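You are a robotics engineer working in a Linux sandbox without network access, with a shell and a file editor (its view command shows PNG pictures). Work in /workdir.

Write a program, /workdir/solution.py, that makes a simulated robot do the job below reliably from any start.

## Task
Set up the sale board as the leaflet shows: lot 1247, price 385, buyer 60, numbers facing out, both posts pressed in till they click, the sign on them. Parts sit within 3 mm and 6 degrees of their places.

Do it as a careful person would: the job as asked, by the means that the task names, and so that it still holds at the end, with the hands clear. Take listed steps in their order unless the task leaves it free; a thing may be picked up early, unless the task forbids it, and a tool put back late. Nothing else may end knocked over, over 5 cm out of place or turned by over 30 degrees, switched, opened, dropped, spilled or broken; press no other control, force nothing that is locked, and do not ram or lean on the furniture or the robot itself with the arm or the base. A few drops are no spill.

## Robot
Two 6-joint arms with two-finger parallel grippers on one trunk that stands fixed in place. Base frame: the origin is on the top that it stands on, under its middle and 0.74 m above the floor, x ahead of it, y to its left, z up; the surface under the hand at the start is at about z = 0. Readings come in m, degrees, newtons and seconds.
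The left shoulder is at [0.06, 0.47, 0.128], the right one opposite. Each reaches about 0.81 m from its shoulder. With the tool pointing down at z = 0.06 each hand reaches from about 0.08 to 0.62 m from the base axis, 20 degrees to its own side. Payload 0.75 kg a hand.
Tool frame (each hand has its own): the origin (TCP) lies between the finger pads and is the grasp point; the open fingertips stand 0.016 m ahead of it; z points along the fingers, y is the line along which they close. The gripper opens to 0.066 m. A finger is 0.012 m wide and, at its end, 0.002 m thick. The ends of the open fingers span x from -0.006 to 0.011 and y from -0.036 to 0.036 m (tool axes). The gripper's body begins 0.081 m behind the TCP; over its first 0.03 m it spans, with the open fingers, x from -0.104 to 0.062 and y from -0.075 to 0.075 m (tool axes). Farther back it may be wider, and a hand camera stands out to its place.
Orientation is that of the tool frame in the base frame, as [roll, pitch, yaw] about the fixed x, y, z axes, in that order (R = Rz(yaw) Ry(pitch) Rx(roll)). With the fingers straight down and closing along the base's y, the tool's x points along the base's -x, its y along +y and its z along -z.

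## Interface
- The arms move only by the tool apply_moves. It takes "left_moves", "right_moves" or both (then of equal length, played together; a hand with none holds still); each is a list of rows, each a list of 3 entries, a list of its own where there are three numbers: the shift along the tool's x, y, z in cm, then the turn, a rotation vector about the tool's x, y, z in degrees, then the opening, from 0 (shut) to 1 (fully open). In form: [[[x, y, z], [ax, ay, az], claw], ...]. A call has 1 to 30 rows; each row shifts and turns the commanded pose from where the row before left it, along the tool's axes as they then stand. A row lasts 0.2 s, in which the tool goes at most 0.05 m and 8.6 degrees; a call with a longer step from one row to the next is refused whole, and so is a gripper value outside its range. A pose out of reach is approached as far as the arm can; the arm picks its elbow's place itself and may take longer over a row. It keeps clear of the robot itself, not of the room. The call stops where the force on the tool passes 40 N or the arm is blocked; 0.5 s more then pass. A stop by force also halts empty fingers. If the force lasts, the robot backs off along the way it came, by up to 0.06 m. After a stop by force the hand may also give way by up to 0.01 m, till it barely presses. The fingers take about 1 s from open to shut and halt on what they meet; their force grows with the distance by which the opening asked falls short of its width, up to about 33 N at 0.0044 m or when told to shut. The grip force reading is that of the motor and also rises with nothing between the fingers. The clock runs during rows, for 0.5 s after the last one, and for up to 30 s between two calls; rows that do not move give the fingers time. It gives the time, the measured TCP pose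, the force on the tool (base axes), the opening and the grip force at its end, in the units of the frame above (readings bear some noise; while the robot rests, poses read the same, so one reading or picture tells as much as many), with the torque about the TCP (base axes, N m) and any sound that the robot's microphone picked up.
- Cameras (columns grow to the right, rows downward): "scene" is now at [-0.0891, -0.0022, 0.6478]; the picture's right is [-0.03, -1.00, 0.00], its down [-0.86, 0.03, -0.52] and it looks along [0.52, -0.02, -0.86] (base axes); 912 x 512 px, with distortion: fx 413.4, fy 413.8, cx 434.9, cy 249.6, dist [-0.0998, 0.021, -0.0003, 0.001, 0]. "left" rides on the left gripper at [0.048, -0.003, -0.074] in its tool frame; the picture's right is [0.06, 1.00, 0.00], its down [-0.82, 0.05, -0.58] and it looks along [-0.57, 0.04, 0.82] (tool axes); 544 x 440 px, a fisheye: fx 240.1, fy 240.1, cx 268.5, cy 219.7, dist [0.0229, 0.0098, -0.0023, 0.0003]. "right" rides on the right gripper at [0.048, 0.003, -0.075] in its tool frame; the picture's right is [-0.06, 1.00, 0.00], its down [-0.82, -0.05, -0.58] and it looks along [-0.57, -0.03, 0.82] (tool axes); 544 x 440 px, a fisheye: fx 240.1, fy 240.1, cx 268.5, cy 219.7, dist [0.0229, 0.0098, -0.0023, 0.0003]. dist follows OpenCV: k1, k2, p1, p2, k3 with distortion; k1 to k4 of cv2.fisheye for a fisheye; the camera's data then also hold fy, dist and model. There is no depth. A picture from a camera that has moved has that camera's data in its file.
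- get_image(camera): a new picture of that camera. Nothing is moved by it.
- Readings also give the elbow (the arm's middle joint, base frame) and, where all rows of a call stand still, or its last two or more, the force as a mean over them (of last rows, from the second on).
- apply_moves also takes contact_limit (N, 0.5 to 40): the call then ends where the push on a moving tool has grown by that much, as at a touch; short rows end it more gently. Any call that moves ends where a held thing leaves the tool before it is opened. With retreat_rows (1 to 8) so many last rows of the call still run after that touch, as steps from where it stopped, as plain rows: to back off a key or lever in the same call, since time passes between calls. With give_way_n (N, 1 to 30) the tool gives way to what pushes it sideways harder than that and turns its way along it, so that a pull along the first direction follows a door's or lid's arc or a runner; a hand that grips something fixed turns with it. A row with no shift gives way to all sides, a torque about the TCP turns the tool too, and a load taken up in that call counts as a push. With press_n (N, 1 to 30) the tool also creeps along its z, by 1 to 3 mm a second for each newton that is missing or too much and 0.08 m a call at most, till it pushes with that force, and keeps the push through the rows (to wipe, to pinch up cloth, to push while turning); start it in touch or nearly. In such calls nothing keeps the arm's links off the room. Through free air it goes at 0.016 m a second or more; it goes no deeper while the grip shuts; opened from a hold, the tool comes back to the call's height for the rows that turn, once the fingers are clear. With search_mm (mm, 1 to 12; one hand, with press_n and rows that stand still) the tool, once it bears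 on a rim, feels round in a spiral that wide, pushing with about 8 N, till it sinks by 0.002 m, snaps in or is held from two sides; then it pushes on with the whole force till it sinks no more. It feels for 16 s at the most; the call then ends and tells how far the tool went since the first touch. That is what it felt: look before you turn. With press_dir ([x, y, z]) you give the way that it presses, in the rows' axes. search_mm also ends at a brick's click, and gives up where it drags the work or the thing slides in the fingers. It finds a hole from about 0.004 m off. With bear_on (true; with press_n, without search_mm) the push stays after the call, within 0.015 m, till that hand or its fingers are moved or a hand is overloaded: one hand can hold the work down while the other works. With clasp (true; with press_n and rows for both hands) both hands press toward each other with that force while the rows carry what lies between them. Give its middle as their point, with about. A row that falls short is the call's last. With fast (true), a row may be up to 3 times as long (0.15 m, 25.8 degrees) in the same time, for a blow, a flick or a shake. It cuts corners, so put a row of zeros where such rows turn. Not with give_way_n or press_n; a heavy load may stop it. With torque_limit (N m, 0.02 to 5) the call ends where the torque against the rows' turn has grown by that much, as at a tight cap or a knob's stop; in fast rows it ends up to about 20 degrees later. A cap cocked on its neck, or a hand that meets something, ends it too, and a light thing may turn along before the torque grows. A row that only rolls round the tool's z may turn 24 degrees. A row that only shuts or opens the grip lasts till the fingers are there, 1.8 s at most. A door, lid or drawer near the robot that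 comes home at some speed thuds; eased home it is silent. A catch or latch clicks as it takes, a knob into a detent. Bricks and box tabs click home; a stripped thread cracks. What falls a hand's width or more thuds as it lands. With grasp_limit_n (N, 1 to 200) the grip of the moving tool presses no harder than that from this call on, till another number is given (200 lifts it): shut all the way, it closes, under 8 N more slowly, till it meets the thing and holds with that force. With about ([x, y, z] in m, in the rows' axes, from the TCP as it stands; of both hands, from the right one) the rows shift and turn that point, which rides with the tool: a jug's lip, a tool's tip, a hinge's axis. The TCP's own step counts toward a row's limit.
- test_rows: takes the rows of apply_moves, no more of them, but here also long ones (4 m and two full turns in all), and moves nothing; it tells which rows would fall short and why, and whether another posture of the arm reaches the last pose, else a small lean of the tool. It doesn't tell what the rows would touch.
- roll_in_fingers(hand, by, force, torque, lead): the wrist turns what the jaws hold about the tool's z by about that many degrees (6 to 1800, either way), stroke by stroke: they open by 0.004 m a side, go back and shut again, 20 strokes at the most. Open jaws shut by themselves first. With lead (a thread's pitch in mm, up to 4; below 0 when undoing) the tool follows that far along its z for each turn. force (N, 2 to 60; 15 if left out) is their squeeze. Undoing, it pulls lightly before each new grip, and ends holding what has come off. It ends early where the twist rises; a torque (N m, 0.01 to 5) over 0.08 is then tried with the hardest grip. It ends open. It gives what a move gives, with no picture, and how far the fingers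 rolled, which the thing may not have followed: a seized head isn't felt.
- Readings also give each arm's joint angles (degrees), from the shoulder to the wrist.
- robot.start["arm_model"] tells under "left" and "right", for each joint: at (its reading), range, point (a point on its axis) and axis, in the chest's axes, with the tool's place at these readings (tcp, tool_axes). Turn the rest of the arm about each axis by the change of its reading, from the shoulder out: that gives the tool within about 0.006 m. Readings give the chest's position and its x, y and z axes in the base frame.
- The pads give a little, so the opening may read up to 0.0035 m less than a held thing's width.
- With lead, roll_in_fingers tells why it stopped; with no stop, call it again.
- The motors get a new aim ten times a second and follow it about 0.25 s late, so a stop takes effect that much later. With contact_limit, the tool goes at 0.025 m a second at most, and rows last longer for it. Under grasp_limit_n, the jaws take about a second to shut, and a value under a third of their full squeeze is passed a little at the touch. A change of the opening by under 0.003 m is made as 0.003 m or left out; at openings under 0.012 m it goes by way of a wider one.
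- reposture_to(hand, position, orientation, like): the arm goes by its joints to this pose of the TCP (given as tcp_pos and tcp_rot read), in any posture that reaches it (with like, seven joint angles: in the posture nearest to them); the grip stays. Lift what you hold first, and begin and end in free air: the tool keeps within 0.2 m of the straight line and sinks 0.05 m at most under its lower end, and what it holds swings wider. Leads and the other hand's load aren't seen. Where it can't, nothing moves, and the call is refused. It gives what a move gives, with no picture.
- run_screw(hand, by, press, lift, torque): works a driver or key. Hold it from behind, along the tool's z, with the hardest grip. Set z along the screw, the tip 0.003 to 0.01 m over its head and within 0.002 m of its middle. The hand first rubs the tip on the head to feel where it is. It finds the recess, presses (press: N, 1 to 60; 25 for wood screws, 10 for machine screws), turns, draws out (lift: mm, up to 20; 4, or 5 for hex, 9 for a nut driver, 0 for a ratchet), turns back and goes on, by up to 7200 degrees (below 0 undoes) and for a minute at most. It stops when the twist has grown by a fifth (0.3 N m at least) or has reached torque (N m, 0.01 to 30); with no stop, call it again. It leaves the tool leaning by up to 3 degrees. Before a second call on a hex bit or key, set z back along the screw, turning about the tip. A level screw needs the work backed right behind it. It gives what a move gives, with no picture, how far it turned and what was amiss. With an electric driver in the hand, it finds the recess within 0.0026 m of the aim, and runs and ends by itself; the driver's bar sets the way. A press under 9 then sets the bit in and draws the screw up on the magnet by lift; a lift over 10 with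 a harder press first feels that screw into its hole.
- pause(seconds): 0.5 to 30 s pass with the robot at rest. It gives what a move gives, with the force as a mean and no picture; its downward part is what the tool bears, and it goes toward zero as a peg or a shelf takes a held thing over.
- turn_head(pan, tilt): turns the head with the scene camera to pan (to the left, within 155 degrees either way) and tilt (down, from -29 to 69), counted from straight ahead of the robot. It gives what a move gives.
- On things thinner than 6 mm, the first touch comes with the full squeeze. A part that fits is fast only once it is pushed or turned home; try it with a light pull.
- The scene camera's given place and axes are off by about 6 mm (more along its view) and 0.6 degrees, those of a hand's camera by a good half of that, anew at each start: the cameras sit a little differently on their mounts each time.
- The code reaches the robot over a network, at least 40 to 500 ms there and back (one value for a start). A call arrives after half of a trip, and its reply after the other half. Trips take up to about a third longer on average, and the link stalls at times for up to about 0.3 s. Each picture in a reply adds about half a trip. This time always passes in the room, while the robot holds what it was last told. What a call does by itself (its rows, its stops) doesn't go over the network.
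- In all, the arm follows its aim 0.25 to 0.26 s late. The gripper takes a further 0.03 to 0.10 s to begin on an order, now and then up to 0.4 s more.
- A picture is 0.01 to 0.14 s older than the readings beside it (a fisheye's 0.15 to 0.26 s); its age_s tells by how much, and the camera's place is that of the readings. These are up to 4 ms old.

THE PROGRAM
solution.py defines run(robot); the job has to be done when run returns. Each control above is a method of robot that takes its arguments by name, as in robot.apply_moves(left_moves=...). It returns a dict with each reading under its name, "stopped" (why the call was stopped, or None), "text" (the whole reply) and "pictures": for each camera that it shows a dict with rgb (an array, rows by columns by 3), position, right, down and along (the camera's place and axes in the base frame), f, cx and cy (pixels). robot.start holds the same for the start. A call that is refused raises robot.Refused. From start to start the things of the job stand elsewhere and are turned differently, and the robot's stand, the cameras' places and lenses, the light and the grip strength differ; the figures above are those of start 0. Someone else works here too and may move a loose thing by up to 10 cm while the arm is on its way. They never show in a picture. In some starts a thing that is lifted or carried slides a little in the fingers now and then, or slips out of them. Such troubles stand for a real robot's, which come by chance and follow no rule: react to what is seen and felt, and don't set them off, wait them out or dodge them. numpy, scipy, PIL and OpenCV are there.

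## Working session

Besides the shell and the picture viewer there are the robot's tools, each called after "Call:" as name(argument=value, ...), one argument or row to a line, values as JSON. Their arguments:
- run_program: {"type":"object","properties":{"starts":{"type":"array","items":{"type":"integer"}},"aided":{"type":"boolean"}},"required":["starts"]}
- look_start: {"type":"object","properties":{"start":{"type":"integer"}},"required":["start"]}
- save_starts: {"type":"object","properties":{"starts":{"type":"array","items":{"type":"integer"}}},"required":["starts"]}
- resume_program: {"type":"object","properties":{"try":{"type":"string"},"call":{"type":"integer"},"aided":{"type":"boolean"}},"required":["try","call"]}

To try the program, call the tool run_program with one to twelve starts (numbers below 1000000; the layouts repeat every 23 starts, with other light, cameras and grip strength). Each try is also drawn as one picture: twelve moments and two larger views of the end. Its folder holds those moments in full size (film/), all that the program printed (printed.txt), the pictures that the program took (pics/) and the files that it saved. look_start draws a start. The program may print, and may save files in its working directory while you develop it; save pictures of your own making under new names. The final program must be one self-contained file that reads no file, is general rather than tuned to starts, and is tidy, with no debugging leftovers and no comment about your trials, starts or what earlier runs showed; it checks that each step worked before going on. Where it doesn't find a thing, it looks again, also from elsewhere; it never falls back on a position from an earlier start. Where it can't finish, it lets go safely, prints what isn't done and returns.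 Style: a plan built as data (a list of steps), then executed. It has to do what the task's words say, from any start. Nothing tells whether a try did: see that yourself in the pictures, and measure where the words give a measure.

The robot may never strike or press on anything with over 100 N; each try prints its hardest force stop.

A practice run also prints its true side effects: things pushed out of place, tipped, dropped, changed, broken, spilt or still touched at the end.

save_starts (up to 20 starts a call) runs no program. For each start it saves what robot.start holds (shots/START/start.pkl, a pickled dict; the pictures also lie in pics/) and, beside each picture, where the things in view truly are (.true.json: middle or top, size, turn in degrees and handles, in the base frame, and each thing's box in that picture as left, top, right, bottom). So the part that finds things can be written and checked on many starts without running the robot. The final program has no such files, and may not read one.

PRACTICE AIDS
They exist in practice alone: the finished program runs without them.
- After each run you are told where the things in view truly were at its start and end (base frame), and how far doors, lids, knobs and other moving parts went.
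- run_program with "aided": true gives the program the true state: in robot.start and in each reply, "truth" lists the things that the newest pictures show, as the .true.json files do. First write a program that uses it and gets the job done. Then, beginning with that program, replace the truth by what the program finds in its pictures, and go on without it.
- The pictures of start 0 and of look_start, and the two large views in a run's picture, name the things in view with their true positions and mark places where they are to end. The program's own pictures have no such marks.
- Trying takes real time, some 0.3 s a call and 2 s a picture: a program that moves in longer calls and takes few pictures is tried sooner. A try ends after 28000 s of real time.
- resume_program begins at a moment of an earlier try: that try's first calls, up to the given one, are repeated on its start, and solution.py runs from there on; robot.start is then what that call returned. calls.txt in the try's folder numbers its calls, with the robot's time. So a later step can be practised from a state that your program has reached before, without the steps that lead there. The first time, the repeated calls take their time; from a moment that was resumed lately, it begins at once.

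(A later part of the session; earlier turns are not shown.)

View /workdir/runs/004_start0/film.png

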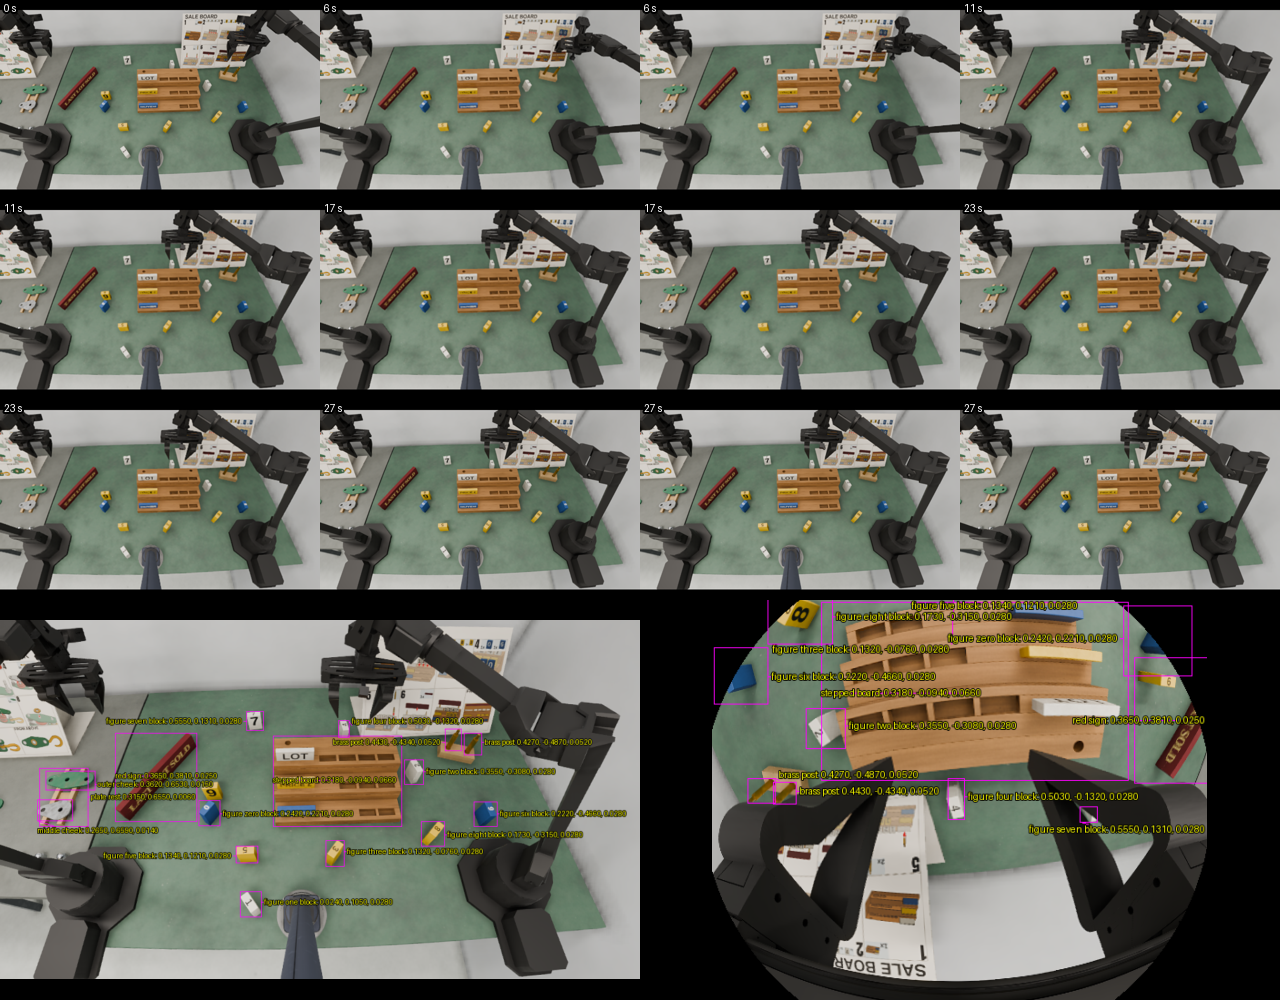

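```bash
cd /workdir; python3 - <<'E'
import cv2,numpy as np
ims=[cv2.imread(f'runs/004_start0/pics/{n}_right.png')[::-1,::-1] for n in ('002','004','007','010')]
ims=[cv2.resize(i,None,fx=1.7,fy=1.7,interpolation=cv2.INTER_CUBIC) for i in ims]
cv2.imwrite('dev/v.png',np.vstack([np.hstack(ims[:2]),np.hstack(ims[2:])]))
E
```

```text
(no output)
```

View /workdir/dev/v.png

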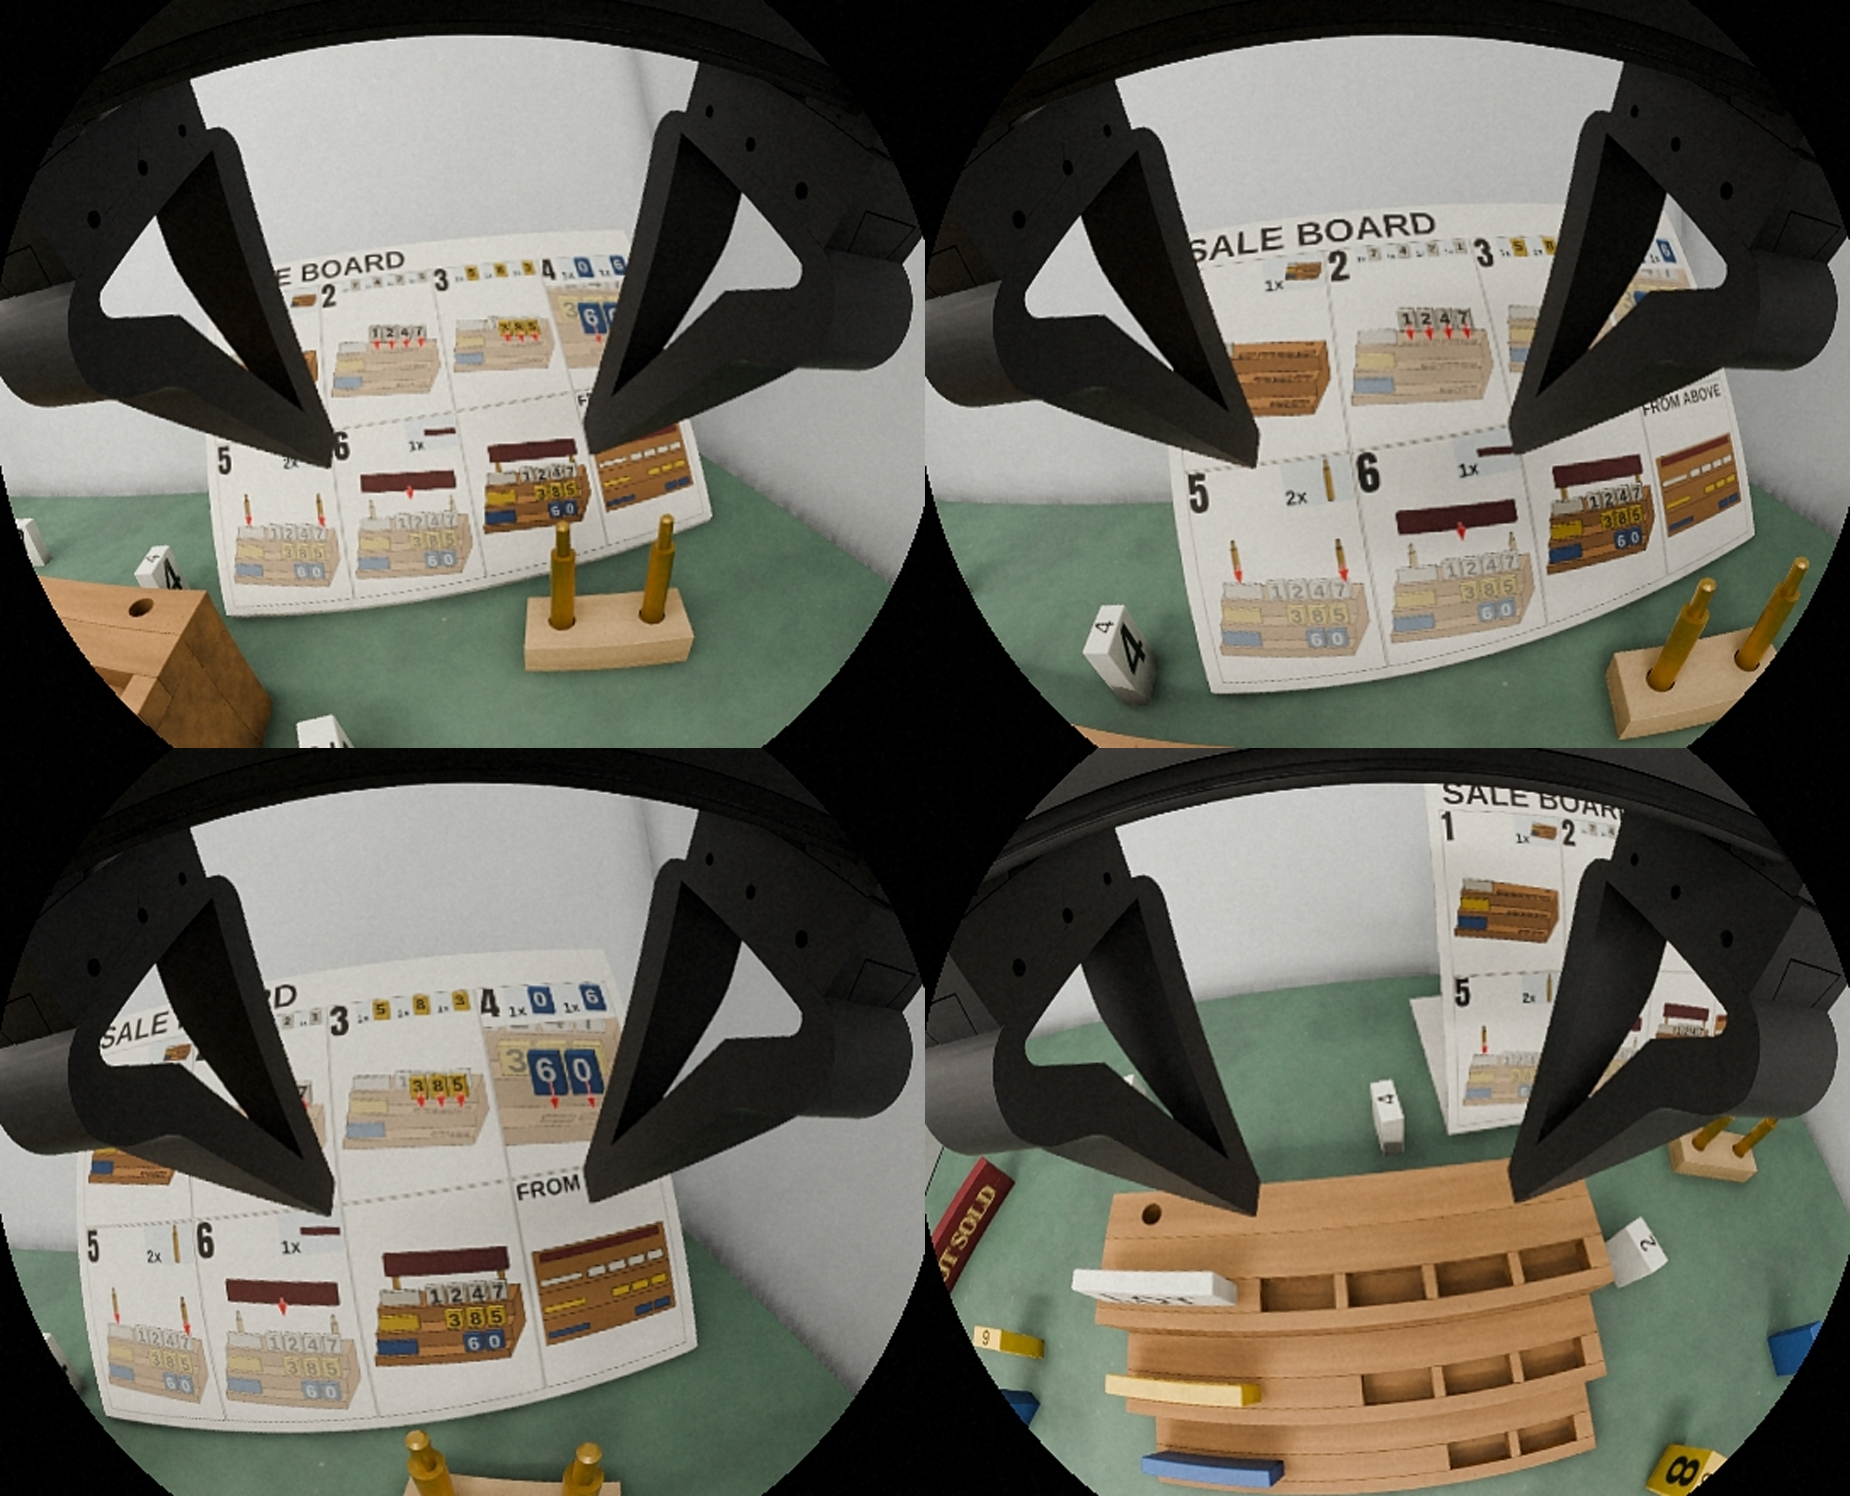

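```bash
cd /workdir
cat > dev/kin.py <<'E'
import numpy as np, pickle
from scipy.spatial.transform import Rotation as Rot
def rpy(r): return Rot.from_euler('xyz',r,degrees=True).as_matrix()
def rv(v): return Rot.from_rotvec(v).as_matrix()
def fk_model(m,q):
    p=np.array(m['tcp']); R=np.array(m['tool_axes']).T
    for j in range(6,-1,-1):
        a=np.array(m['axis'][j]); 
        if not a.any(): continue
        a=a/np.linalg.norm(a); c=np.array(m['point'][j])
        Q=rv(a*np.radians(q[j]-m['at'][j])); p=c+Q@(p-c); R=Q@R
    return p,R
if __name__=='__main__':
    np.set_printoptions(precision=4,suppress=True)
    for i in (0,1,5,11):
        s=pickle.load(open(f'shots/{i}/start.pkl','rb'))
        for h in ('left','right'):
            m=s['arm_model'][h]
            p,R=fk_model(m,[0]*7)
            print(i,h,p,R.ravel(), s['chest position'])
            pts=[];ax=[]
            for j in range(7):
                c=np.array(m['point'][j]);a=np.array(m['axis'][j])
                for k in range(j-1,-1,-1):
                    ak=np.array(m['axis'][k])
                    if not ak.any(): continue
                    Q=rv(ak/np.linalg.norm(ak)*np.radians(-m['at'][k])); c=np.array(m['point'][k])+Q@(c-np.array(m['point'][k])); a=Q@a
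                if i==0: print('   ',j,c,a)
    L=pickle.load(open('runs/004_start0/log.pkl','rb')); s=pickle.load(open(f'shots/0/start.pkl','rb'))
    for tag,h,p,R,r in L:
        if p is None: continue
        pp,RR=fk_model(s['arm_model'][h],r[h+'_joint angles'])
        print(tag,(pp+[0,0,.128]-r[h+'_tcp_pos'])*1000,Rot.from_matrix(RR@rpy(r[h+'_tcp_rot']).T).as_rotvec(degrees=True), r[h+'_joint angles'])
E
python3 dev/kin.py | head -40
```

```text
0 left [0.1196 0.4699 0.7997] [ 1.      0.0008 -0.0008 -0.0009  1.     -0.      0.0008  0.      1.    ] [0.0, 0.0001, 0.128]
    0 [ 0.06   0.47  -0.048] [ 0.  0. -1.]
    1 [0.06 0.47 0.  ] [0. 1. 0.]
    2 [0.06 0.47 0.  ] [0. 0. 0.]
    3 [0.1196 0.47   0.3   ] [ 0.  1. -0.]
    4 [0.1196 0.47   0.5   ] [-0.  0. -1.]
    5 [0.1196 0.4699 0.6   ] [0.     1.     0.0001]
    6 [0.1197 0.4699 0.7047] [-0.  0. -1.]
0 right [ 0.1195 -0.47    0.8   ] [ 0.9999 -0.0008 -0.0009  0.0008  1.     -0.      0.0009 -0.0001  1.    ] [0.0, 0.0001, 0.128]
    0 [ 0.06  -0.47  -0.048] [0. 0. 1.]
    1 [ 0.06 -0.47 -0.  ] [-0.  1.  0.]
    2 [ 0.06 -0.47 -0.  ] [0. 0. 0.]
    3 [ 0.1196 -0.47    0.3001] [-0.  1. -0.]
    4 [ 0.1196 -0.47    0.5001] [-0. -0.  1.]
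    5 [ 0.1196 -0.47    0.6001] [0.0001 1.     0.    ]
    6 [ 0.1196 -0.47    0.7049] [-0.0001 -0.      1.    ]
1 left [0.1194 0.4699 0.7998] [ 1.      0.0008 -0.0007 -0.0009  1.      0.      0.0007  0.      1.    ] [-0.0, 0.0, 0.1281]
1 right [ 0.1194 -0.47    0.7998] [ 1.     -0.0009 -0.0008  0.0009  1.     -0.      0.0008 -0.      1.    ] [-0.0, 0.0, 0.1281]
5 left [0.1195 0.47   0.7999] [ 1.      0.0007 -0.0008 -0.0007  1.      0.      0.0008  0.      1.    ] [0.0001, 0.0, 0.1281]
5 right [ 0.1194 -0.47    0.7998] [ 1.     -0.0006 -0.0008  0.0006  1.      0.      0.0008 -0.      1.    ] [0.0001, 0.0, 0.1281]
11 left [0.1195 0.4701 0.7999] [ 1.      0.0008 -0.0008 -0.0008  1.      0.0001  0.0008 -0.0001  1.    ] [0.0002, -0.0001, 0.1282]
11 right [ 0.1196 -0.47    0.7998] [ 1.     -0.0008 -0.0008  0.0008  1.     -0.0001  0.0008  0.0001  1.    ] [0.0002, -0.0001, 0.1282]
leaflet [-0.0786  0.2287 -0.0186] [ 0.0381  0.0205 -0.0045] [29.4, -31.7, 0.0, 135.6, -32.4, 40.4, 48.3]
leaflet2 [-0.3584 -0.0689 -0.9569] [-0.0612  0.0607 -0.0023] [32.9, -7.0, 0.0, 112.6, -30.7, 43.8, 49.8]
leaflet3 [ 0.2226 -0.0185 -0.1593] [ 0.0496 -0.0256  0.0538] [2.7, -15.7, 0.0, 121.6, -3.1, 34.9, 4.5]
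up [-0.0962 -0.1101 -0.2063] [ 0.0537 -0.0181  0.0469] [16.6, -9.8, 0.0, 98.7, -0.3, 90.6, 16.4]
board [-0.0829  0.2007  0.2378] [ 0.0496 -0.0542 -0.0169] [50.0, 20.9, 0.0, 59.4, -0.4, 99.7, 49.6]
x+1 [ 0.0936 -0.2823 -0.3436] [-0.0269  0.1105 -0.1197] [49.8, 21.4, 0.0, 58.6, -0.4, 100.1, 49.6]
x+1 [0.2923 0.0084 0.01  ] [ 0.0491  0.0466 -0.1204] [49.7, 21.6, 0.0, 58.2, -0.4, 100.2, 49.5]
x+1 [ 0.6967 -0.0505 -0.3523] [-0.0157 -0.0273 -0.039 ] [49.5, 21.8, 0.0, 57.9, -0.5, 100.3, 49.3]
x+1 [-0.1722  0.141  -0.1762] [-0.0159 -0.0263 -0.0424] [49.5, 22.0, 0.0, 57.3, -0.5, 100.7, 49.2]
x-1 [ 0.2751 -0.36    0.3382] [-0.0159 -0.0261 -0.0433] [49.4, 22.0, 0.0, 57.2, -0.5, 100.8, 49.2]
x-1 [ 0.2751 -0.36    0.3382] [-0.0159 -0.0261 -0.0433] [49.4, 22.0, 0.0, 57.2, -0.5, 100.8, 49.2]
x-1 [-0.2722  0.241   0.3238] [ 0.0843 -0.126   0.0582] [49.5, 22.0, 0.0, 57.3, -0.5, 100.7, 49.2]
x-1 [-0.1722  0.241   0.6238] [ 0.0843 -0.126   0.0582] [49.5, 22.0, 0.0, 57.3, -0.5, 100.7, 49.2]
x-1 [ 0.3    -0.3431  0.4953] [ 0.0328 -0.0967 -0.0412] [49.5, 22.0, 0.0, 57.5, -0.5, 100.7, 49.3]
x-1 [ 0.2473 -0.4812  0.1686] [-0.0189  0.0311 -0.0408] [49.7, 22.0, 0.0, 57.7, -0.5, 100.7, 49.5]
y+1 [ 0.5733 -0.2156  0.1666] [ 0.0573 -0.0337 -0.0399] [49.7, 22.0, 0.0, 57.7, -0.5, 100.6, 49.5]
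y+1 [0.3601 0.0074 0.1666] [ 0.0577 -0.0346 -0.0399] [49.8, 22.0, 0.0, 57.7, -0.5, 100.6, 49.6]
y+1 [ 0.026  -0.0772  0.4093] [ 0.0104 -0.0638 -0.0417] [49.8, 22.0, 0.0, 57.4, -0.5, 100.7, 49.6]
```

```bash
cd /workdir
cat >> dev/kin.py <<'E'
def Rz(a): c,s=np.cos(a),np.sin(a); return np.array([[c,-s,0],[s,c,0],[0,0,1.]])
def Ry(a): c,s=np.cos(a),np.sin(a); return np.array([[c,0,s],[0,1.,0],[-s,0,c]])
def Rx(a): c,s=np.cos(a),np.sin(a); return np.array([[1.,0,0],[0,c,-s],[0,s,c]])
SH={'left':np.array([.06,.47,.128]),'right':np.array([.06,-.47,.128])}
LU=np.hypot(.0595,.3); AU=np.arctan2(.0595,.3)
LO=np.radians([-175,-104,2,-175,-105,-175]); HI=np.radians([175,70,178,175,126,175])
def ik(h,p,R):
    w=np.array(p)-0.2*R[:,2]-SH[h]
    q0=np.arctan2(w[1],w[0]); r=np.hypot(w[0],w[1]); d=np.linalg.norm(w)
    c=(d*d-LU*LU-.09)/(2*LU*.3)
    if abs(c)>1: return None
    e=np.arccos(c)
    q1=np.arctan2(r,w[2])-np.arctan2(.3*np.sin(e),LU+.3*np.cos(e))-AU
    q2=e+AU
    M=(Rz(q0)@Ry(q1+q2)).T@R
    q4=np.arccos(np.clip(M[2,2],-1,1)); q3=np.arctan2(M[1,2],M[0,2]); q5=np.arctan2(M[2,1],-M[2,0])
    return np.array([q0,q1,q2,q3,q4,q5])
def fk(h,q):
    R1=Rz(q[0])@Ry(q[1]); e=SH[h]+R1@[.0595,0,.3]; R2=R1@Ry(q[2]); w=e+.3*R2[:,2]
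    R=R2@Rz(q[3])@Ry(q[4])@Rz(q[5]); return w+.2*R[:,2],R
def down(yaw,pitch=0): return Rz(np.radians(yaw))@np.diag([-1.,1,-1])@Ry(np.radians(pitch))
def ok(h,p,R,m=np.radians(3)):
    q=ik(h,p,R); return q is not None and (q>LO+m).all() and (q<HI-m).all() and q[2]>np.radians(22)
def truth(i):
    import json
    th={}
    for c in ['scene','left','right']:
        for t in json.load(open(f'/workdir/shots/{i}/pics/000_{c}.true.json'))['things']:
            th[t['name']+('' if t['name']!='brass post' else str(t['centre']))]=t
    return th
E
cat > dev/reach.py <<'E'
from kin import *
names={'1':'one','2':'two','4':'four','7':'seven','3':'three','8':'eight','5':'five','6':'six','0':'zero'}
slots={'1':(-.025,.03,.10),'2':(.025,.03,.10),'4':(.075,.03,.10),'7':(.125,.03,.10),'3':(.025,-.025,.065),'8':(.075,-.025,.065),'5':(.125,-.025,.065),'6':(.075,-.08,.03),'0':(.125,-.08,.03),'PL':(-.12,.08,.125),'PR':(.12,.08,.125),'S':(0,.08,.165)}
def mintilt(h,p,yaw):
    for t in range(0,91,5):
        for y in (yaw,yaw+180):
            for s in (1,-1):
                if ok(h,p,down(y,s*t)) and ok(h,p+[0,0,.035],down(y,s*t)): return t
    return 99
for i in range(23):
    th=truth(i); b=th['stepped board']; Rb=Rz(np.radians(b['yaw'])); pb=np.array(b['centre'][:2]+[0])
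    out=[]
    for k,s in slots.items():
        p=pb+Rb@np.array(s)+[0,0,.03]
        a=[mintilt(h,p,b['yaw']) for h in('left','right')]
        if k in names or k=='S':
            t=th['figure %s block'%names[k]] if k!='S' else th['red sign']; c=[mintilt(h,np.array(t['centre'][:2]+[.045]),t['yaw']) for h in('left','right')]
        else: c=[99,0]
        best=min(max(a[0],c[0]),max(a[1],c[1]))
        out.append(f"{k}:{best}"+(f"({a[0]},{a[1]}|{c[0]},{c[1]})" if best>0 else ''))
    print(i,b['centre'][:2],b['yaw'],' '.join(o for o in out if not o.endswith(':0')))
E
cd dev; python3 reach.py
```

```text
0 [0.318, -0.094] -90.0 7:65(65,0|10,99) 5:5(50,0|0,5) 0:40(40,0|0,99) PL:20(10,20|99,0) S:45(45,0|0,99)
1 [0.321, -0.013] -90.0 5:25(25,0|0,99) 0:20(20,0|0,99) PL:40(0,40|99,0) S:25(25,20|0,99)
2 [0.351, 0.047] -177.0 6:30(0,45|30,0) PL:25(50,25|99,0) S:35(35,5|0,99)
3 [0.39, -0.041] 93.0 3:15(15,5|0,99) 8:20(0,20|30,0) 6:30(5,30|99,0) PR:20(0,20|99,0) S:15(15,0|0,99)
4 [0.537, -0.017] -1.0 1:35(35,50|0,35) 2:50(50,60|40,0) 4:99(65,99|99,0) 7:99(99,99|0,0) 3:35(70,35|0,0) 8:50(99,50|99,0) 5:70(99,70|0,25) 6:30(99,30|99,0) 0:99(99,45|0,99) PL:55(0,55|99,0) PR:99(65,99|99,0) S:40(40,99|0,99)
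5 [0.442, 0.035] -168.0 1:30(40,30|0,0) 2:15(30,15|0,0) 4:5(15,5|35,0) 7:5(5,0|0,99) PL:45(99,45|99,0) S:85(85,25|0,99)
6 [0.281, -0.036] 31.0 4:5(0,5|99,0) 7:15(0,20|15,70) 3:25(25,0|0,99) 5:25(25,10|0,99) 0:50(99,0|0,50) PR:30(0,30|99,0)
7 [0.296, -0.059] -90.0 1:5(5,0|0,99) 3:10(10,0|0,99) 5:35(35,0|0,99) 0:30(30,0|0,40) PL:25(0,25|99,0) S:30(30,0|0,99)
8 [0.263, 0.064] -90.0 2:5(0,5|99,0) 7:10(10,0|0,99) PL:55(0,55|99,0)
9 [0.447, 0.007] -2.0 1:5(5,40|0,99) 2:20(20,50|0,0) 4:30(30,60|30,0) 7:45(45,99|0,0) 3:20(30,20|0,0) 8:35(45,35|45,0) 5:60(60,45|0,99) 6:10(99,10|99,0) 0:99(99,25|0,99) PL:60(0,60|99,0) PR:99(35,99|99,0) S:10(10,99|0,99)
10 [0.315, -0.014] 35.0 2:5(0,5|99,0) 4:15(0,15|35,0) 3:5(5,0|0,99) 8:5(0,5|99,0) 5:10(10,20|0,35) 0:99(99,10|0,99) PR:40(0,40|99,0)
11 [0.318, -0.069] 87.0 1:20(20,0|0,99) 6:5(5,5|99,0) PR:5(0,5|99,0) S:15(15,0|0,99)
12 [0.356, -0.046] 3.0 1:5(5,0|0,99) 2:5(15,5|45,0) 4:15(30,15|99,0) 7:40(40,30|0,99) 3:40(40,0|0,99) 5:65(65,10|0,99) 0:99(99,0|0,99) PR:50(25,50|99,0) S:5(5,30|0,99)
13 [0.299, -0.084] -88.0 1:15(15,0|0,99) 7:55(55,0|0,99) 3:15(15,0|0,50) 5:25(45,0|0,25) 0:40(40,0|0,99) PL:20(0,20|99,0) S:35(35,0|0,99)
14 [0.409, -0.026] 157.0 3:5(5,25|0,40) 8:15(0,15|99,0) 6:99(0,99|99,0) S:45(45,0|0,99)
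15 [0.376, -0.097] -83.0 1:25(30,0|0,25) 7:80(80,0|0,99) 3:30(30,0|0,35) 0:55(55,0|0,99) PL:35(15,35|99,0) S:50(50,15|0,99)
16 [0.241, -0.071] 91.0 1:10(10,0|0,99) 3:15(0,0|15,99) S:10(10,0|0,99)
17 [0.294, 0.03] -95.0 7:25(25,0|0,99) 5:10(10,0|0,30) PL:45(0,45|99,0) S:10(10,20|0,99)
18 [0.339, -0.043] -101.0 7:55(55,0|0,99) 5:35(35,0|0,50) 0:25(25,0|0,30) PL:35(10,35|99,0) S:45(45,10|0,99)
19 [0.293, -0.074] 177.0 1:40(50,0|0,40) 7:30(30,0|0,99) 3:30(0,0|30,99) S:99(99,0|0,99)
20 [0.269, -0.056] 3.0 7:20(20,5|0,99) 3:25(25,0|0,65) 5:45(45,0|0,99) 0:40(99,0|0,40) PR:25(5,25|99,0)
21 [0.393, -0.071] -88.0 1:5(25,5|0,0) 3:25(25,0|0,99) 5:55(55,0|0,99) 0:45(45,0|0,99) PL:45(20,45|99,0) S:55(55,25|0,99)
22 [0.359, 0.015] 99.0 2:10(0,10|55,0) 4:20(0,20|99,0) 8:30(0,30|99,0) 6:40(0,40|99,0) PR:25(0,25|99,0)
```

```bash
cd /workdir
cat > dev/probe_base.py <<'E'
import numpy as np, pickle, time
from scipy.spatial.transform import Rotation as Rot
E
sed -n '/^def rpy/,/^def rv/p' dev/kin.py >> dev/probe_base.py
sed -n '/^def Rz/,/^def truth/p' dev/kin.py | head -n -1 >> dev/probe_base.py
cat >> dev/probe_base.py <<'E'
LOG=[]
class P:
    def __init__(s,robot):
        s.robot=robot; st=robot.start; s.last=st
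        s.cmd={h:[np.array(st[h+'_tcp_pos']),rpy(st[h+'_tcp_rot']),1.0] for h in('left','right')}
        LOG.append(('start',None,None,None,st))
    def path(s,h,pts,claw=None,tag='',still=0,**kw):
        p0,R0,c0=s.cmd[h]; claw=c0 if claw is None else claw
        rows=[]
        for p,R in pts:
            rows.append([list(R0.T@(p-p0)*100),list(Rot.from_matrix(R0.T@R).as_rotvec(degrees=True)),claw]); p0,R0=p,R
        rows+=[[[0,0,0],[0,0,0],claw]]*still
        for k in range(0,len(rows),30):
            r=s.robot.apply_moves(**{h+'_moves':rows[k:k+30]},**kw)
        s.cmd[h]=[p0,R0,claw]; s.last=r
        e=np.array(r[h+'_tcp_pos'])-p0
        er=Rot.from_matrix(rpy(r[h+'_tcp_rot'])@R0.T).as_rotvec(degrees=True)
        print(tag,h,'t',r['t'],'cmd',np.round(p0,4),'err mm',np.round(e*1000,1),'rot',np.round(er,1),'F',r[h+'_wrist_force'],'w',r[h+'_gripper_width'],r[h+'_grasp_force'],r['stopped'],r.get('sound',''))
        LOG.append((tag,h,p0,R0,r))
        return r
    def go(s,h,p,R,claw=None,step=0.035,**kw):
        p0,R0,c0=s.cmd[h]; p=np.array(p,float)
        v=Rot.from_matrix(R0.T@R).as_rotvec(degrees=True)
        n=int(max(1,np.ceil(np.linalg.norm(p-p0)/step),np.ceil(np.linalg.norm(v)/8)))
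        return s.path(h,[(p0+(p-p0)*k/n,R0@Rot.from_rotvec(v*k/n,degrees=True).as_matrix()) for k in range(1,n+1)],claw,**kw)
    def goj(s,h,p,R,claw=None,**kw):
        p0,R0,c0=s.cmd[h]; qa=ik(h,p0,R0); qb=ik(h,p,R)
        for n in range(1,200):
            pts=[fk(h,qa+(qb-qa)*k/n) for k in range(n+1)]
            if all(np.linalg.norm(a[0]-b[0])<.045 and Rot.from_matrix(a[1].T@b[1]).magnitude()<np.radians(8.3) for a,b in zip(pts,pts[1:])): break
        return s.path(h,pts[1:],claw,**kw)
    def pic(s,c,tag=''):
        r=s.robot.get_image(camera=c); LOG.append(('pic'+tag,c,None,s.last,r)); return r
    def save(s): pickle.dump(LOG,open('log.pkl','wb'))
E
cat dev/probe_base.py > solution.py; cat >> solution.py <<'E'
def run(robot):
    s=P(robot); rng=np.random.default_rng(int(abs(robot.start['left_tcp_pos'][0])*1e4))
    b=[t for t in robot.start['truth'] if t['name']=='stepped board'][0] if isinstance(robot.start['truth'],list) else None
    print(robot.start['truth'] if b is None else b)
    pb=np.array(b['centre'][:2]+[0])
    park={'left':np.array([.25,.45,.3]),'right':np.array([.25,-.45,.3])}
    for h in park: s.goj(h,park[h],down(0),tag='park')
    s.pic('scene')
    for h in ('right','left'):
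        n=0; yaw0=0
        poses=[]
        while len(poses)<28:
            p=pb+[rng.uniform(-.2,.1),rng.uniform(-.25,.25),rng.uniform(.175,.3)]
            yaw=rng.uniform(-180,180); pit=rng.choice([0,0,rng.uniform(-35,35)])
            R=down(yaw,pit)
            if not ok(h,p,R) or abs(ik(h,p,R)[5])>2.9 or np.hypot(p[0],p[1])<.2: continue
            if p[2]<.175+abs(pit)*.001: continue
            c=p+R@[.048,0,-.074]; d=R.T@(pb+[0,0,.06]-c); d/=np.linalg.norm(d)
            if d@[-.2,0,.98]<np.cos(np.radians(32)): continue
            poses.append((ik(h,p,R)[5],p,R))
        for _,p,R in sorted(poses,key=lambda a:a[0]):
            s.goj(h,p,R,tag='view'); s.pic(h)
        s.pic('scene')
        s.goj(h,park[h],down(0),tag='park')
    s.save()
E
```

```text
(no output)
```

Call:
run_program(
  starts=[1,2],
  aided=true,
)

```text
start 1: the program ran to its end; ended at 140 s after 119 calls; force stops 0; side effects: none; picture: runs/005_start1/film.png
truly, at the start (base frame, m): stepped board middle [0.321, -0.013, 0.066], turned -90.0 degrees; figure three block middle [0.253, 0.274, 0.028], turned -29.0 degrees; figure one block middle [0.152, 0.142, 0.028], turned -42.0 degrees; figure zero block middle [0.277, 0.356, 0.028], turned 20.0 degrees; figure seven block middle [0.1, 0.001, 0.028], turned -78.0 degrees; figure five block middle [0.12, 0.28, 0.028], turned -156.0 degrees; figure four block middle [0.144, -0.303, 0.028], turned -159.0 degrees; figure six block middle [0.261, -0.457, 0.028], turned 153.0 degrees; figure eight block middle [0.154, -0.055, 0.028], turned -24.0 degrees; figure two block middle [0.284, -0.255, 0.028], turned 22.0 degrees; red sign middle [0.549, 0.183, 0.025], turned 106.0 degrees; brass post middle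 [0.394, -0.236, 0.052], turned -108.0 degrees; brass post middle [0.376, -0.289, 0.052], turned -108.0 degrees; post holder middle [0.385, -0.262, 0.012], turned -108.0 degrees; figure nine block middle [0.305, 0.273, 0.028], turned -87.0 degrees; leaflet middle [0.579, -0.371, 0.133], turned -102.0 degrees
truly, at the end (base frame, m): stepped board middle [0.404, 0.003, 0.066], turned -88.0 degrees; figure three block middle [0.253, 0.274, 0.028], turned -29.0 degrees; figure one block middle [0.152, 0.142, 0.028], turned -42.0 degrees; figure zero block middle [0.277, 0.356, 0.028], turned 20.0 degrees; figure seven block middle [0.1, 0.001, 0.028], turned -78.0 degrees; figure five block middle [0.12, 0.28, 0.028], turned -156.0 degrees; figure four block middle [0.144, -0.303, 0.028], turned -159.0 degrees; figure six block middle [0.261, -0.457, 0.028], turned 153.0 degrees; figure eight block middle [0.154, -0.055, 0.028], turned -24.0 degrees; figure two block middle [0.284, -0.255, 0.028], turned 22.0 degrees; red sign middle [0.549, 0.183, 0.025], turned 106.0 degrees; brass post middle [0.394, -0.236, 0.052], turned -108.0 degrees; brass post middle [0.376, -0.289, 0.052], turned -108.0 degrees; figure nine block middle [0.305, 0.273, 0.028], turned -87.0 degrees; dome nut middle [0.135, 0.635, 0.011], turned -56.0 degrees; middle cheek middle [0.265, 0.709, 0.014], turned -90.0 degrees
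-6.9] rot [0.5 0.5 0.1] F [14.8, -17.7, 5.6] w 0.066 0.0 None 
view left t 97.4 cmd [0.2233 0.1685 0.2752] err mm [ 0.4 -0.7 -1.1] rot [0.  0.1 0.5] F [3.9, -8.0, 5.4] w 0.066 0.0 None 
view left t 99.5 cmd [0.3321 0.0937 0.185 ] err mm [-2.9  3.5  2.1] rot [-0.2  0.3  0. ] F [-6.8, 10.1, -3.7] w 0.066 0.1 None 
view left t 101.7 cmd [0.3353 0.0114 0.2997] err mm [ -0.1   1.1 -13.7] rot [ 1.6  0.9 -0. ] F [1.4, -2.9, -4.0] w 0.066 0.2 None 
view left t 104.1 cmd [0.2061 0.008  0.2489] err mm [-1.6  1.3  1.6] rot [-0.2 -0.4  0.2] F [-5.0, 16.4, -8.4] w 0.066 0.0 None 
view left t 106.7 cmd [0.3978 0.1876 0.2791] err mm [ 3.1 -0.7 -6.6] rot [0.3 0.6 0.1] F [12.8, -10.7, 7.4] w 0.066 0.0 None 
view left t 108.8 cmd [0.3172 0.0234 0.1798] err mm [-4.2  1.4  1.9] rot [ 0.2  0.1 -0.1] F [-8.0, 13.9, -5.2] w 0.066 0.0 None 
view left t 110.7 cmd [0.2598 0.0784 0.2256] err mm [ 1.9 -2.  -4.6] rot [0.5 0.1 0.1] F [6.6, -12.5, 4.6] w 0.066 0.1 None 
view left t 112.4 cmd [0.3543 0.1314 0.2904] err mm [-1.1  1.2  3.3] rot [-0.5 -0.2  0.3] F [-9.9, 10.8, -8.5] w 0.066 0.0 None 
view left t 114.1 cmd [0.2833 0.1104 0.2341] err mm [-0.4 -2.6 -3.4] rot [0.5 0.5 0.2] F [8.1, -12.5, 5.4] w 0.066 0.0 None 
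view left t 116.5 cmd [0.2953 0.0476 0.2761] err mm [0.3 1.8 2.7] rot [-0.4 -0.3  0.3] F [-7.2, 13.8, -9.5] w 0.066 0.2 None 
view left t 118.5 cmd [0.3669 0.1815 0.2679] err mm [-0.4 -1.1 -3.8] rot [0.4 0.8 0.3] F [10.3, -10.7, 6.9] w 0.066 0.2 None 
view left t 120.8 cmd [0.1537 0.1433 0.2762] err mm [55.9 -4.6 -6.5] rot [-1.6  8.8 15.1] F [2.1, -11.6, 5.6] w 0.066 0.0 None 
view left t 123.3 cmd [0.3383 0.1427 0.2976] err mm [ 53.8  48.8 -31.1] rot [-2.3  8.3 15.1] F [-10.1, 7.9, -7.7] w 0.066 0.1 None 
view left t 125.5 cmd [0.2402 0.0407 0.207 ] err mm [68.4 20.2 -8. ] rot [-2.3  8.4 15. ] F [0.0, -1.9, 4.8] w 0.066 0.0 None 
view left t 127.4 cmd [0.3207 0.1084 0.2719] err mm [ 59.8  41.4 -41.4] rot [-1.4  9.6 15.1] F [1.1, -0.7, -4.7] w 0.066 0.0 None 
view left t 129.4 cmd [0.1944 0.0492 0.2392] err mm [ 72.2   7.8 -13.5] rot [-1.3  8.8 14.9] F [8.0, -14.3, 5.5] w 0.066 0.0 None 
view left t 131.2 cmd [ 0.2566 -0.0045  0.1827] err mm [ 75.3  25.4 -15.5] rot [-1.9  8.8 14.9] F [-9.6, 14.3, -5.4] w 0.066 0.0 None 
view left t 133.2 cmd [0.3541 0.0739 0.2551] err mm [ 64.3  48.9 -44.7] rot [-1.8  9.3 15.2] F [11.8, -10.1, 2.6] w 0.066 0.0 None 
park left t 139.9 cmd [0.25 0.45 0.3 ] err mm [-20.3  12.9 -23.8] rot [-3.1  8.7 14.1] F [6.3, -0.5, 4.5] w 0.066 0.1 None

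start 2: the program ran to its end; ended at 119 s after 119 calls; force stops 0; side effects: none; picture: runs/005_start2/film.png
truly, at the start (base frame, m): stepped board middle [0.351, 0.047, 0.066], turned -177.0 degrees; figure three block middle [0.206, 0.258, 0.028], turned -168.0 degrees; figure one block middle [0.147, 0.03, 0.028], turned 139.0 degrees; figure zero block middle [0.125, 0.144, 0.028], turned -9.0 degrees; figure seven block middle [0.354, 0.429, 0.028], turned 132.0 degrees; figure five block middle [0.034, 0.157, 0.028], turned 38.0 degrees; figure four block middle [0.155, -0.113, 0.028], turned 17.0 degrees; figure six block middle [0.09, -0.127, 0.028], turned 13.0 degrees; figure eight block middle [0.131, -0.051, 0.028], turned -48.0 degrees; figure two block middle [0.36, -0.185, 0.028], turned -55.0 degrees; red sign middle [0.45, 0.32, 0.025], turned 107.0 degrees; brass post middle [0.232, -0.237, 0.052], turned -52.0 degrees; brass post middle [0.267, -0.281, 0.052], turned -52.0 degrees; post holder middle [0.249, -0.259, 0.012], turned -52.0 degrees; leaflet middle [0.546, -0.296, 0.133], turned -89.0 degrees; figure nine block middle [0.255, 0.323, 0.028], turned -87.0 degrees
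truly, at the end (base frame, m): stepped board middle [0.351, 0.047, 0.066], turned -177.0 degrees; figure three block middle [0.206, 0.258, 0.028], turned -168.0 degrees; figure one block middle [0.147, 0.03, 0.028], turned 139.0 degrees; figure zero block middle [0.125, 0.144, 0.028], turned -9.0 degrees; figure seven block middle [0.354, 0.429, 0.028], turned 132.0 degrees; figure five block middle [0.034, 0.157, 0.028], turned 38.0 degrees; figure four block middle [0.155, -0.113, 0.028], turned 17.0 degrees; figure six block middle [0.09, -0.127, 0.028], turned 13.0 degrees; figure eight block middle [0.131, -0.051, 0.028], turned -48.0 degrees; figure two block middle [0.36, -0.185, 0.028], turned -55.0 degrees; red sign middle [0.45, 0.32, 0.025], turned 107.0 degrees; brass post middle [0.232, -0.237, 0.052], turned -52.0 degrees; brass post middle [0.267, -0.281, 0.052], turned -52.0 degrees; figure nine block middle [0.255, 0.323, 0.028], turned -87.0 degrees; post holder middle [0.249, -0.259, 0.012], turned -52.0 degrees; leaflet middle [0.546, -0.296, 0.133], turned -89.0 degrees
0.0655 0.2283] err mm [-1.1  2.6 -0.5] rot [0.2 0.2 0.3] F [-10.4, 13.7, -7.6] w 0.066 0.0 None 
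view left t 81.8 cmd [0.2155 0.1689 0.2993] err mm [ 0.3 -0.7 -2.2] rot [-0.1  0.   0.3] F [3.1, -6.2, 6.1] w 0.066 0.1 None 
view left t 83.7 cmd [0.307  0.0514 0.2158] err mm [-1.1  2.5  1.3] rot [ 0.  -0.3  0.3] F [-7.7, 13.7, -7.3] w 0.066 0.0 None 
view left t 85.7 cmd [0.1716 0.2173 0.2513] err mm [ 0.  -1.4 -1.6] rot [-0.3 -0.3  0.2] F [1.8, -5.4, 4.6] w 0.066 0.1 None 
view left t 87.1 cmd [0.2573 0.2096 0.2776] err mm [-2.   3.3 -2. ] rot [-0.5 -0.7  0.1] F [-5.0, 6.0, -5.8] w 0.066 0.1 None 
view left t 88.7 cmd [0.3224 0.079  0.2025] err mm [-2.4  3.8  1.8] rot [0.2 0.1 0.5] F [-6.9, 10.5, -3.7] w 0.066 0.1 None 
view left t 90.4 cmd [0.4045 0.2282 0.2869] err mm [ 2.5  0.7 -5. ] rot [0.2 0.3 0.5] F [11.6, -7.3, 6.3] w 0.066 0.1 None 
view left t 92.2 cmd [0.2251 0.2689 0.2226] err mm [ 1.9  0.6 -0.4] rot [-0.  -0.4  0. ] F [4.0, -3.7, 3.8] w 0.066 0.1 None 
view left t 93.7 cmd [0.2583 0.2091 0.2967] err mm [-3.9  3.9 -0.7] rot [-0.3 -0.2  0.3] F [-3.8, 6.1, -6.2] w 0.066 0.0 None 
view left t 95.7 cmd [0.3073 0.02   0.2016] err mm [-0.3  3.1  0.5] rot [ 0.1 -0.   0.5] F [-7.4, 14.5, -5.2] w 0.066 0.0 None 
view left t 97.3 cmd [0.2199 0.1086 0.2597] err mm [ 0.  -2.6 -3. ] rot [ 0.3 -0.1  0.4] F [4.1, -10.5, 4.2] w 0.066 0.1 None 
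view left t 98.4 cmd [0.255  0.0412 0.2691] err mm [-2.   1.3  0.5] rot [-0.1 -0.2 -0.1] F [-5.3, 13.9, -7.6] w 0.066 0.1 None 
view left t 100.4 cmd [0.414  0.1953 0.2899] err mm [ 2.8 -1.3 -8.9] rot [0.1 0.6 0.3] F [12.1, -8.9, 5.4] w 0.066 0.0 None 
view left t 102.2 cmd [0.444  0.275  0.2658] err mm [ 1.5  2.6 -5.3] rot [-0.1  0.6  0.2] F [10.6, -3.2, 3.5] w 0.066 0.0 None 
view left t 105.0 cmd [0.2241 0.0839 0.2953] err mm [-2.4  1.8  0.6] rot [-0.3 -0.2  0.1] F [-5.3, 11.9, -9.5] w 0.066 0.1 None 
view left t 106.9 cmd [0.3526 0.1983 0.2038] err mm [-0.6  0.7 -3.7] rot [ 0.5  0.3 -0.1] F [10.6, -6.4, 3.0] w 0.066 0.2 None 
view left t 110.1 cmd [0.272  0.0064 0.1954] err mm [-2.7  0.8  1.3] rot [-0.1 -0.3  0.1] F [-6.2, 15.5, -7.0] w 0.066 0.1 None 
view left t 111.4 cmd [0.368  0.0583 0.2345] err mm [0.6 1.2 1.8] rot [-0.1 -0.3  0.5] F [-11.0, 15.4, -8.1] w 0.066 0.1 None 
view left t 113.0 cmd [0.3045 0.1784 0.2833] err mm [-0.1 -2.7 -4.3] rot [0.2 0.1 0.3] F [6.9, -8.9, 5.3] w 0.066 0.1 None 
park left t 118.7 cmd [0.25 0.45 0.3 ] err mm [ 0.7  1.9 -1.5] rot [-1.  -0.6 -0.2] F [5.3, -1.2, 5.0] w 0.066 0.0 None
```

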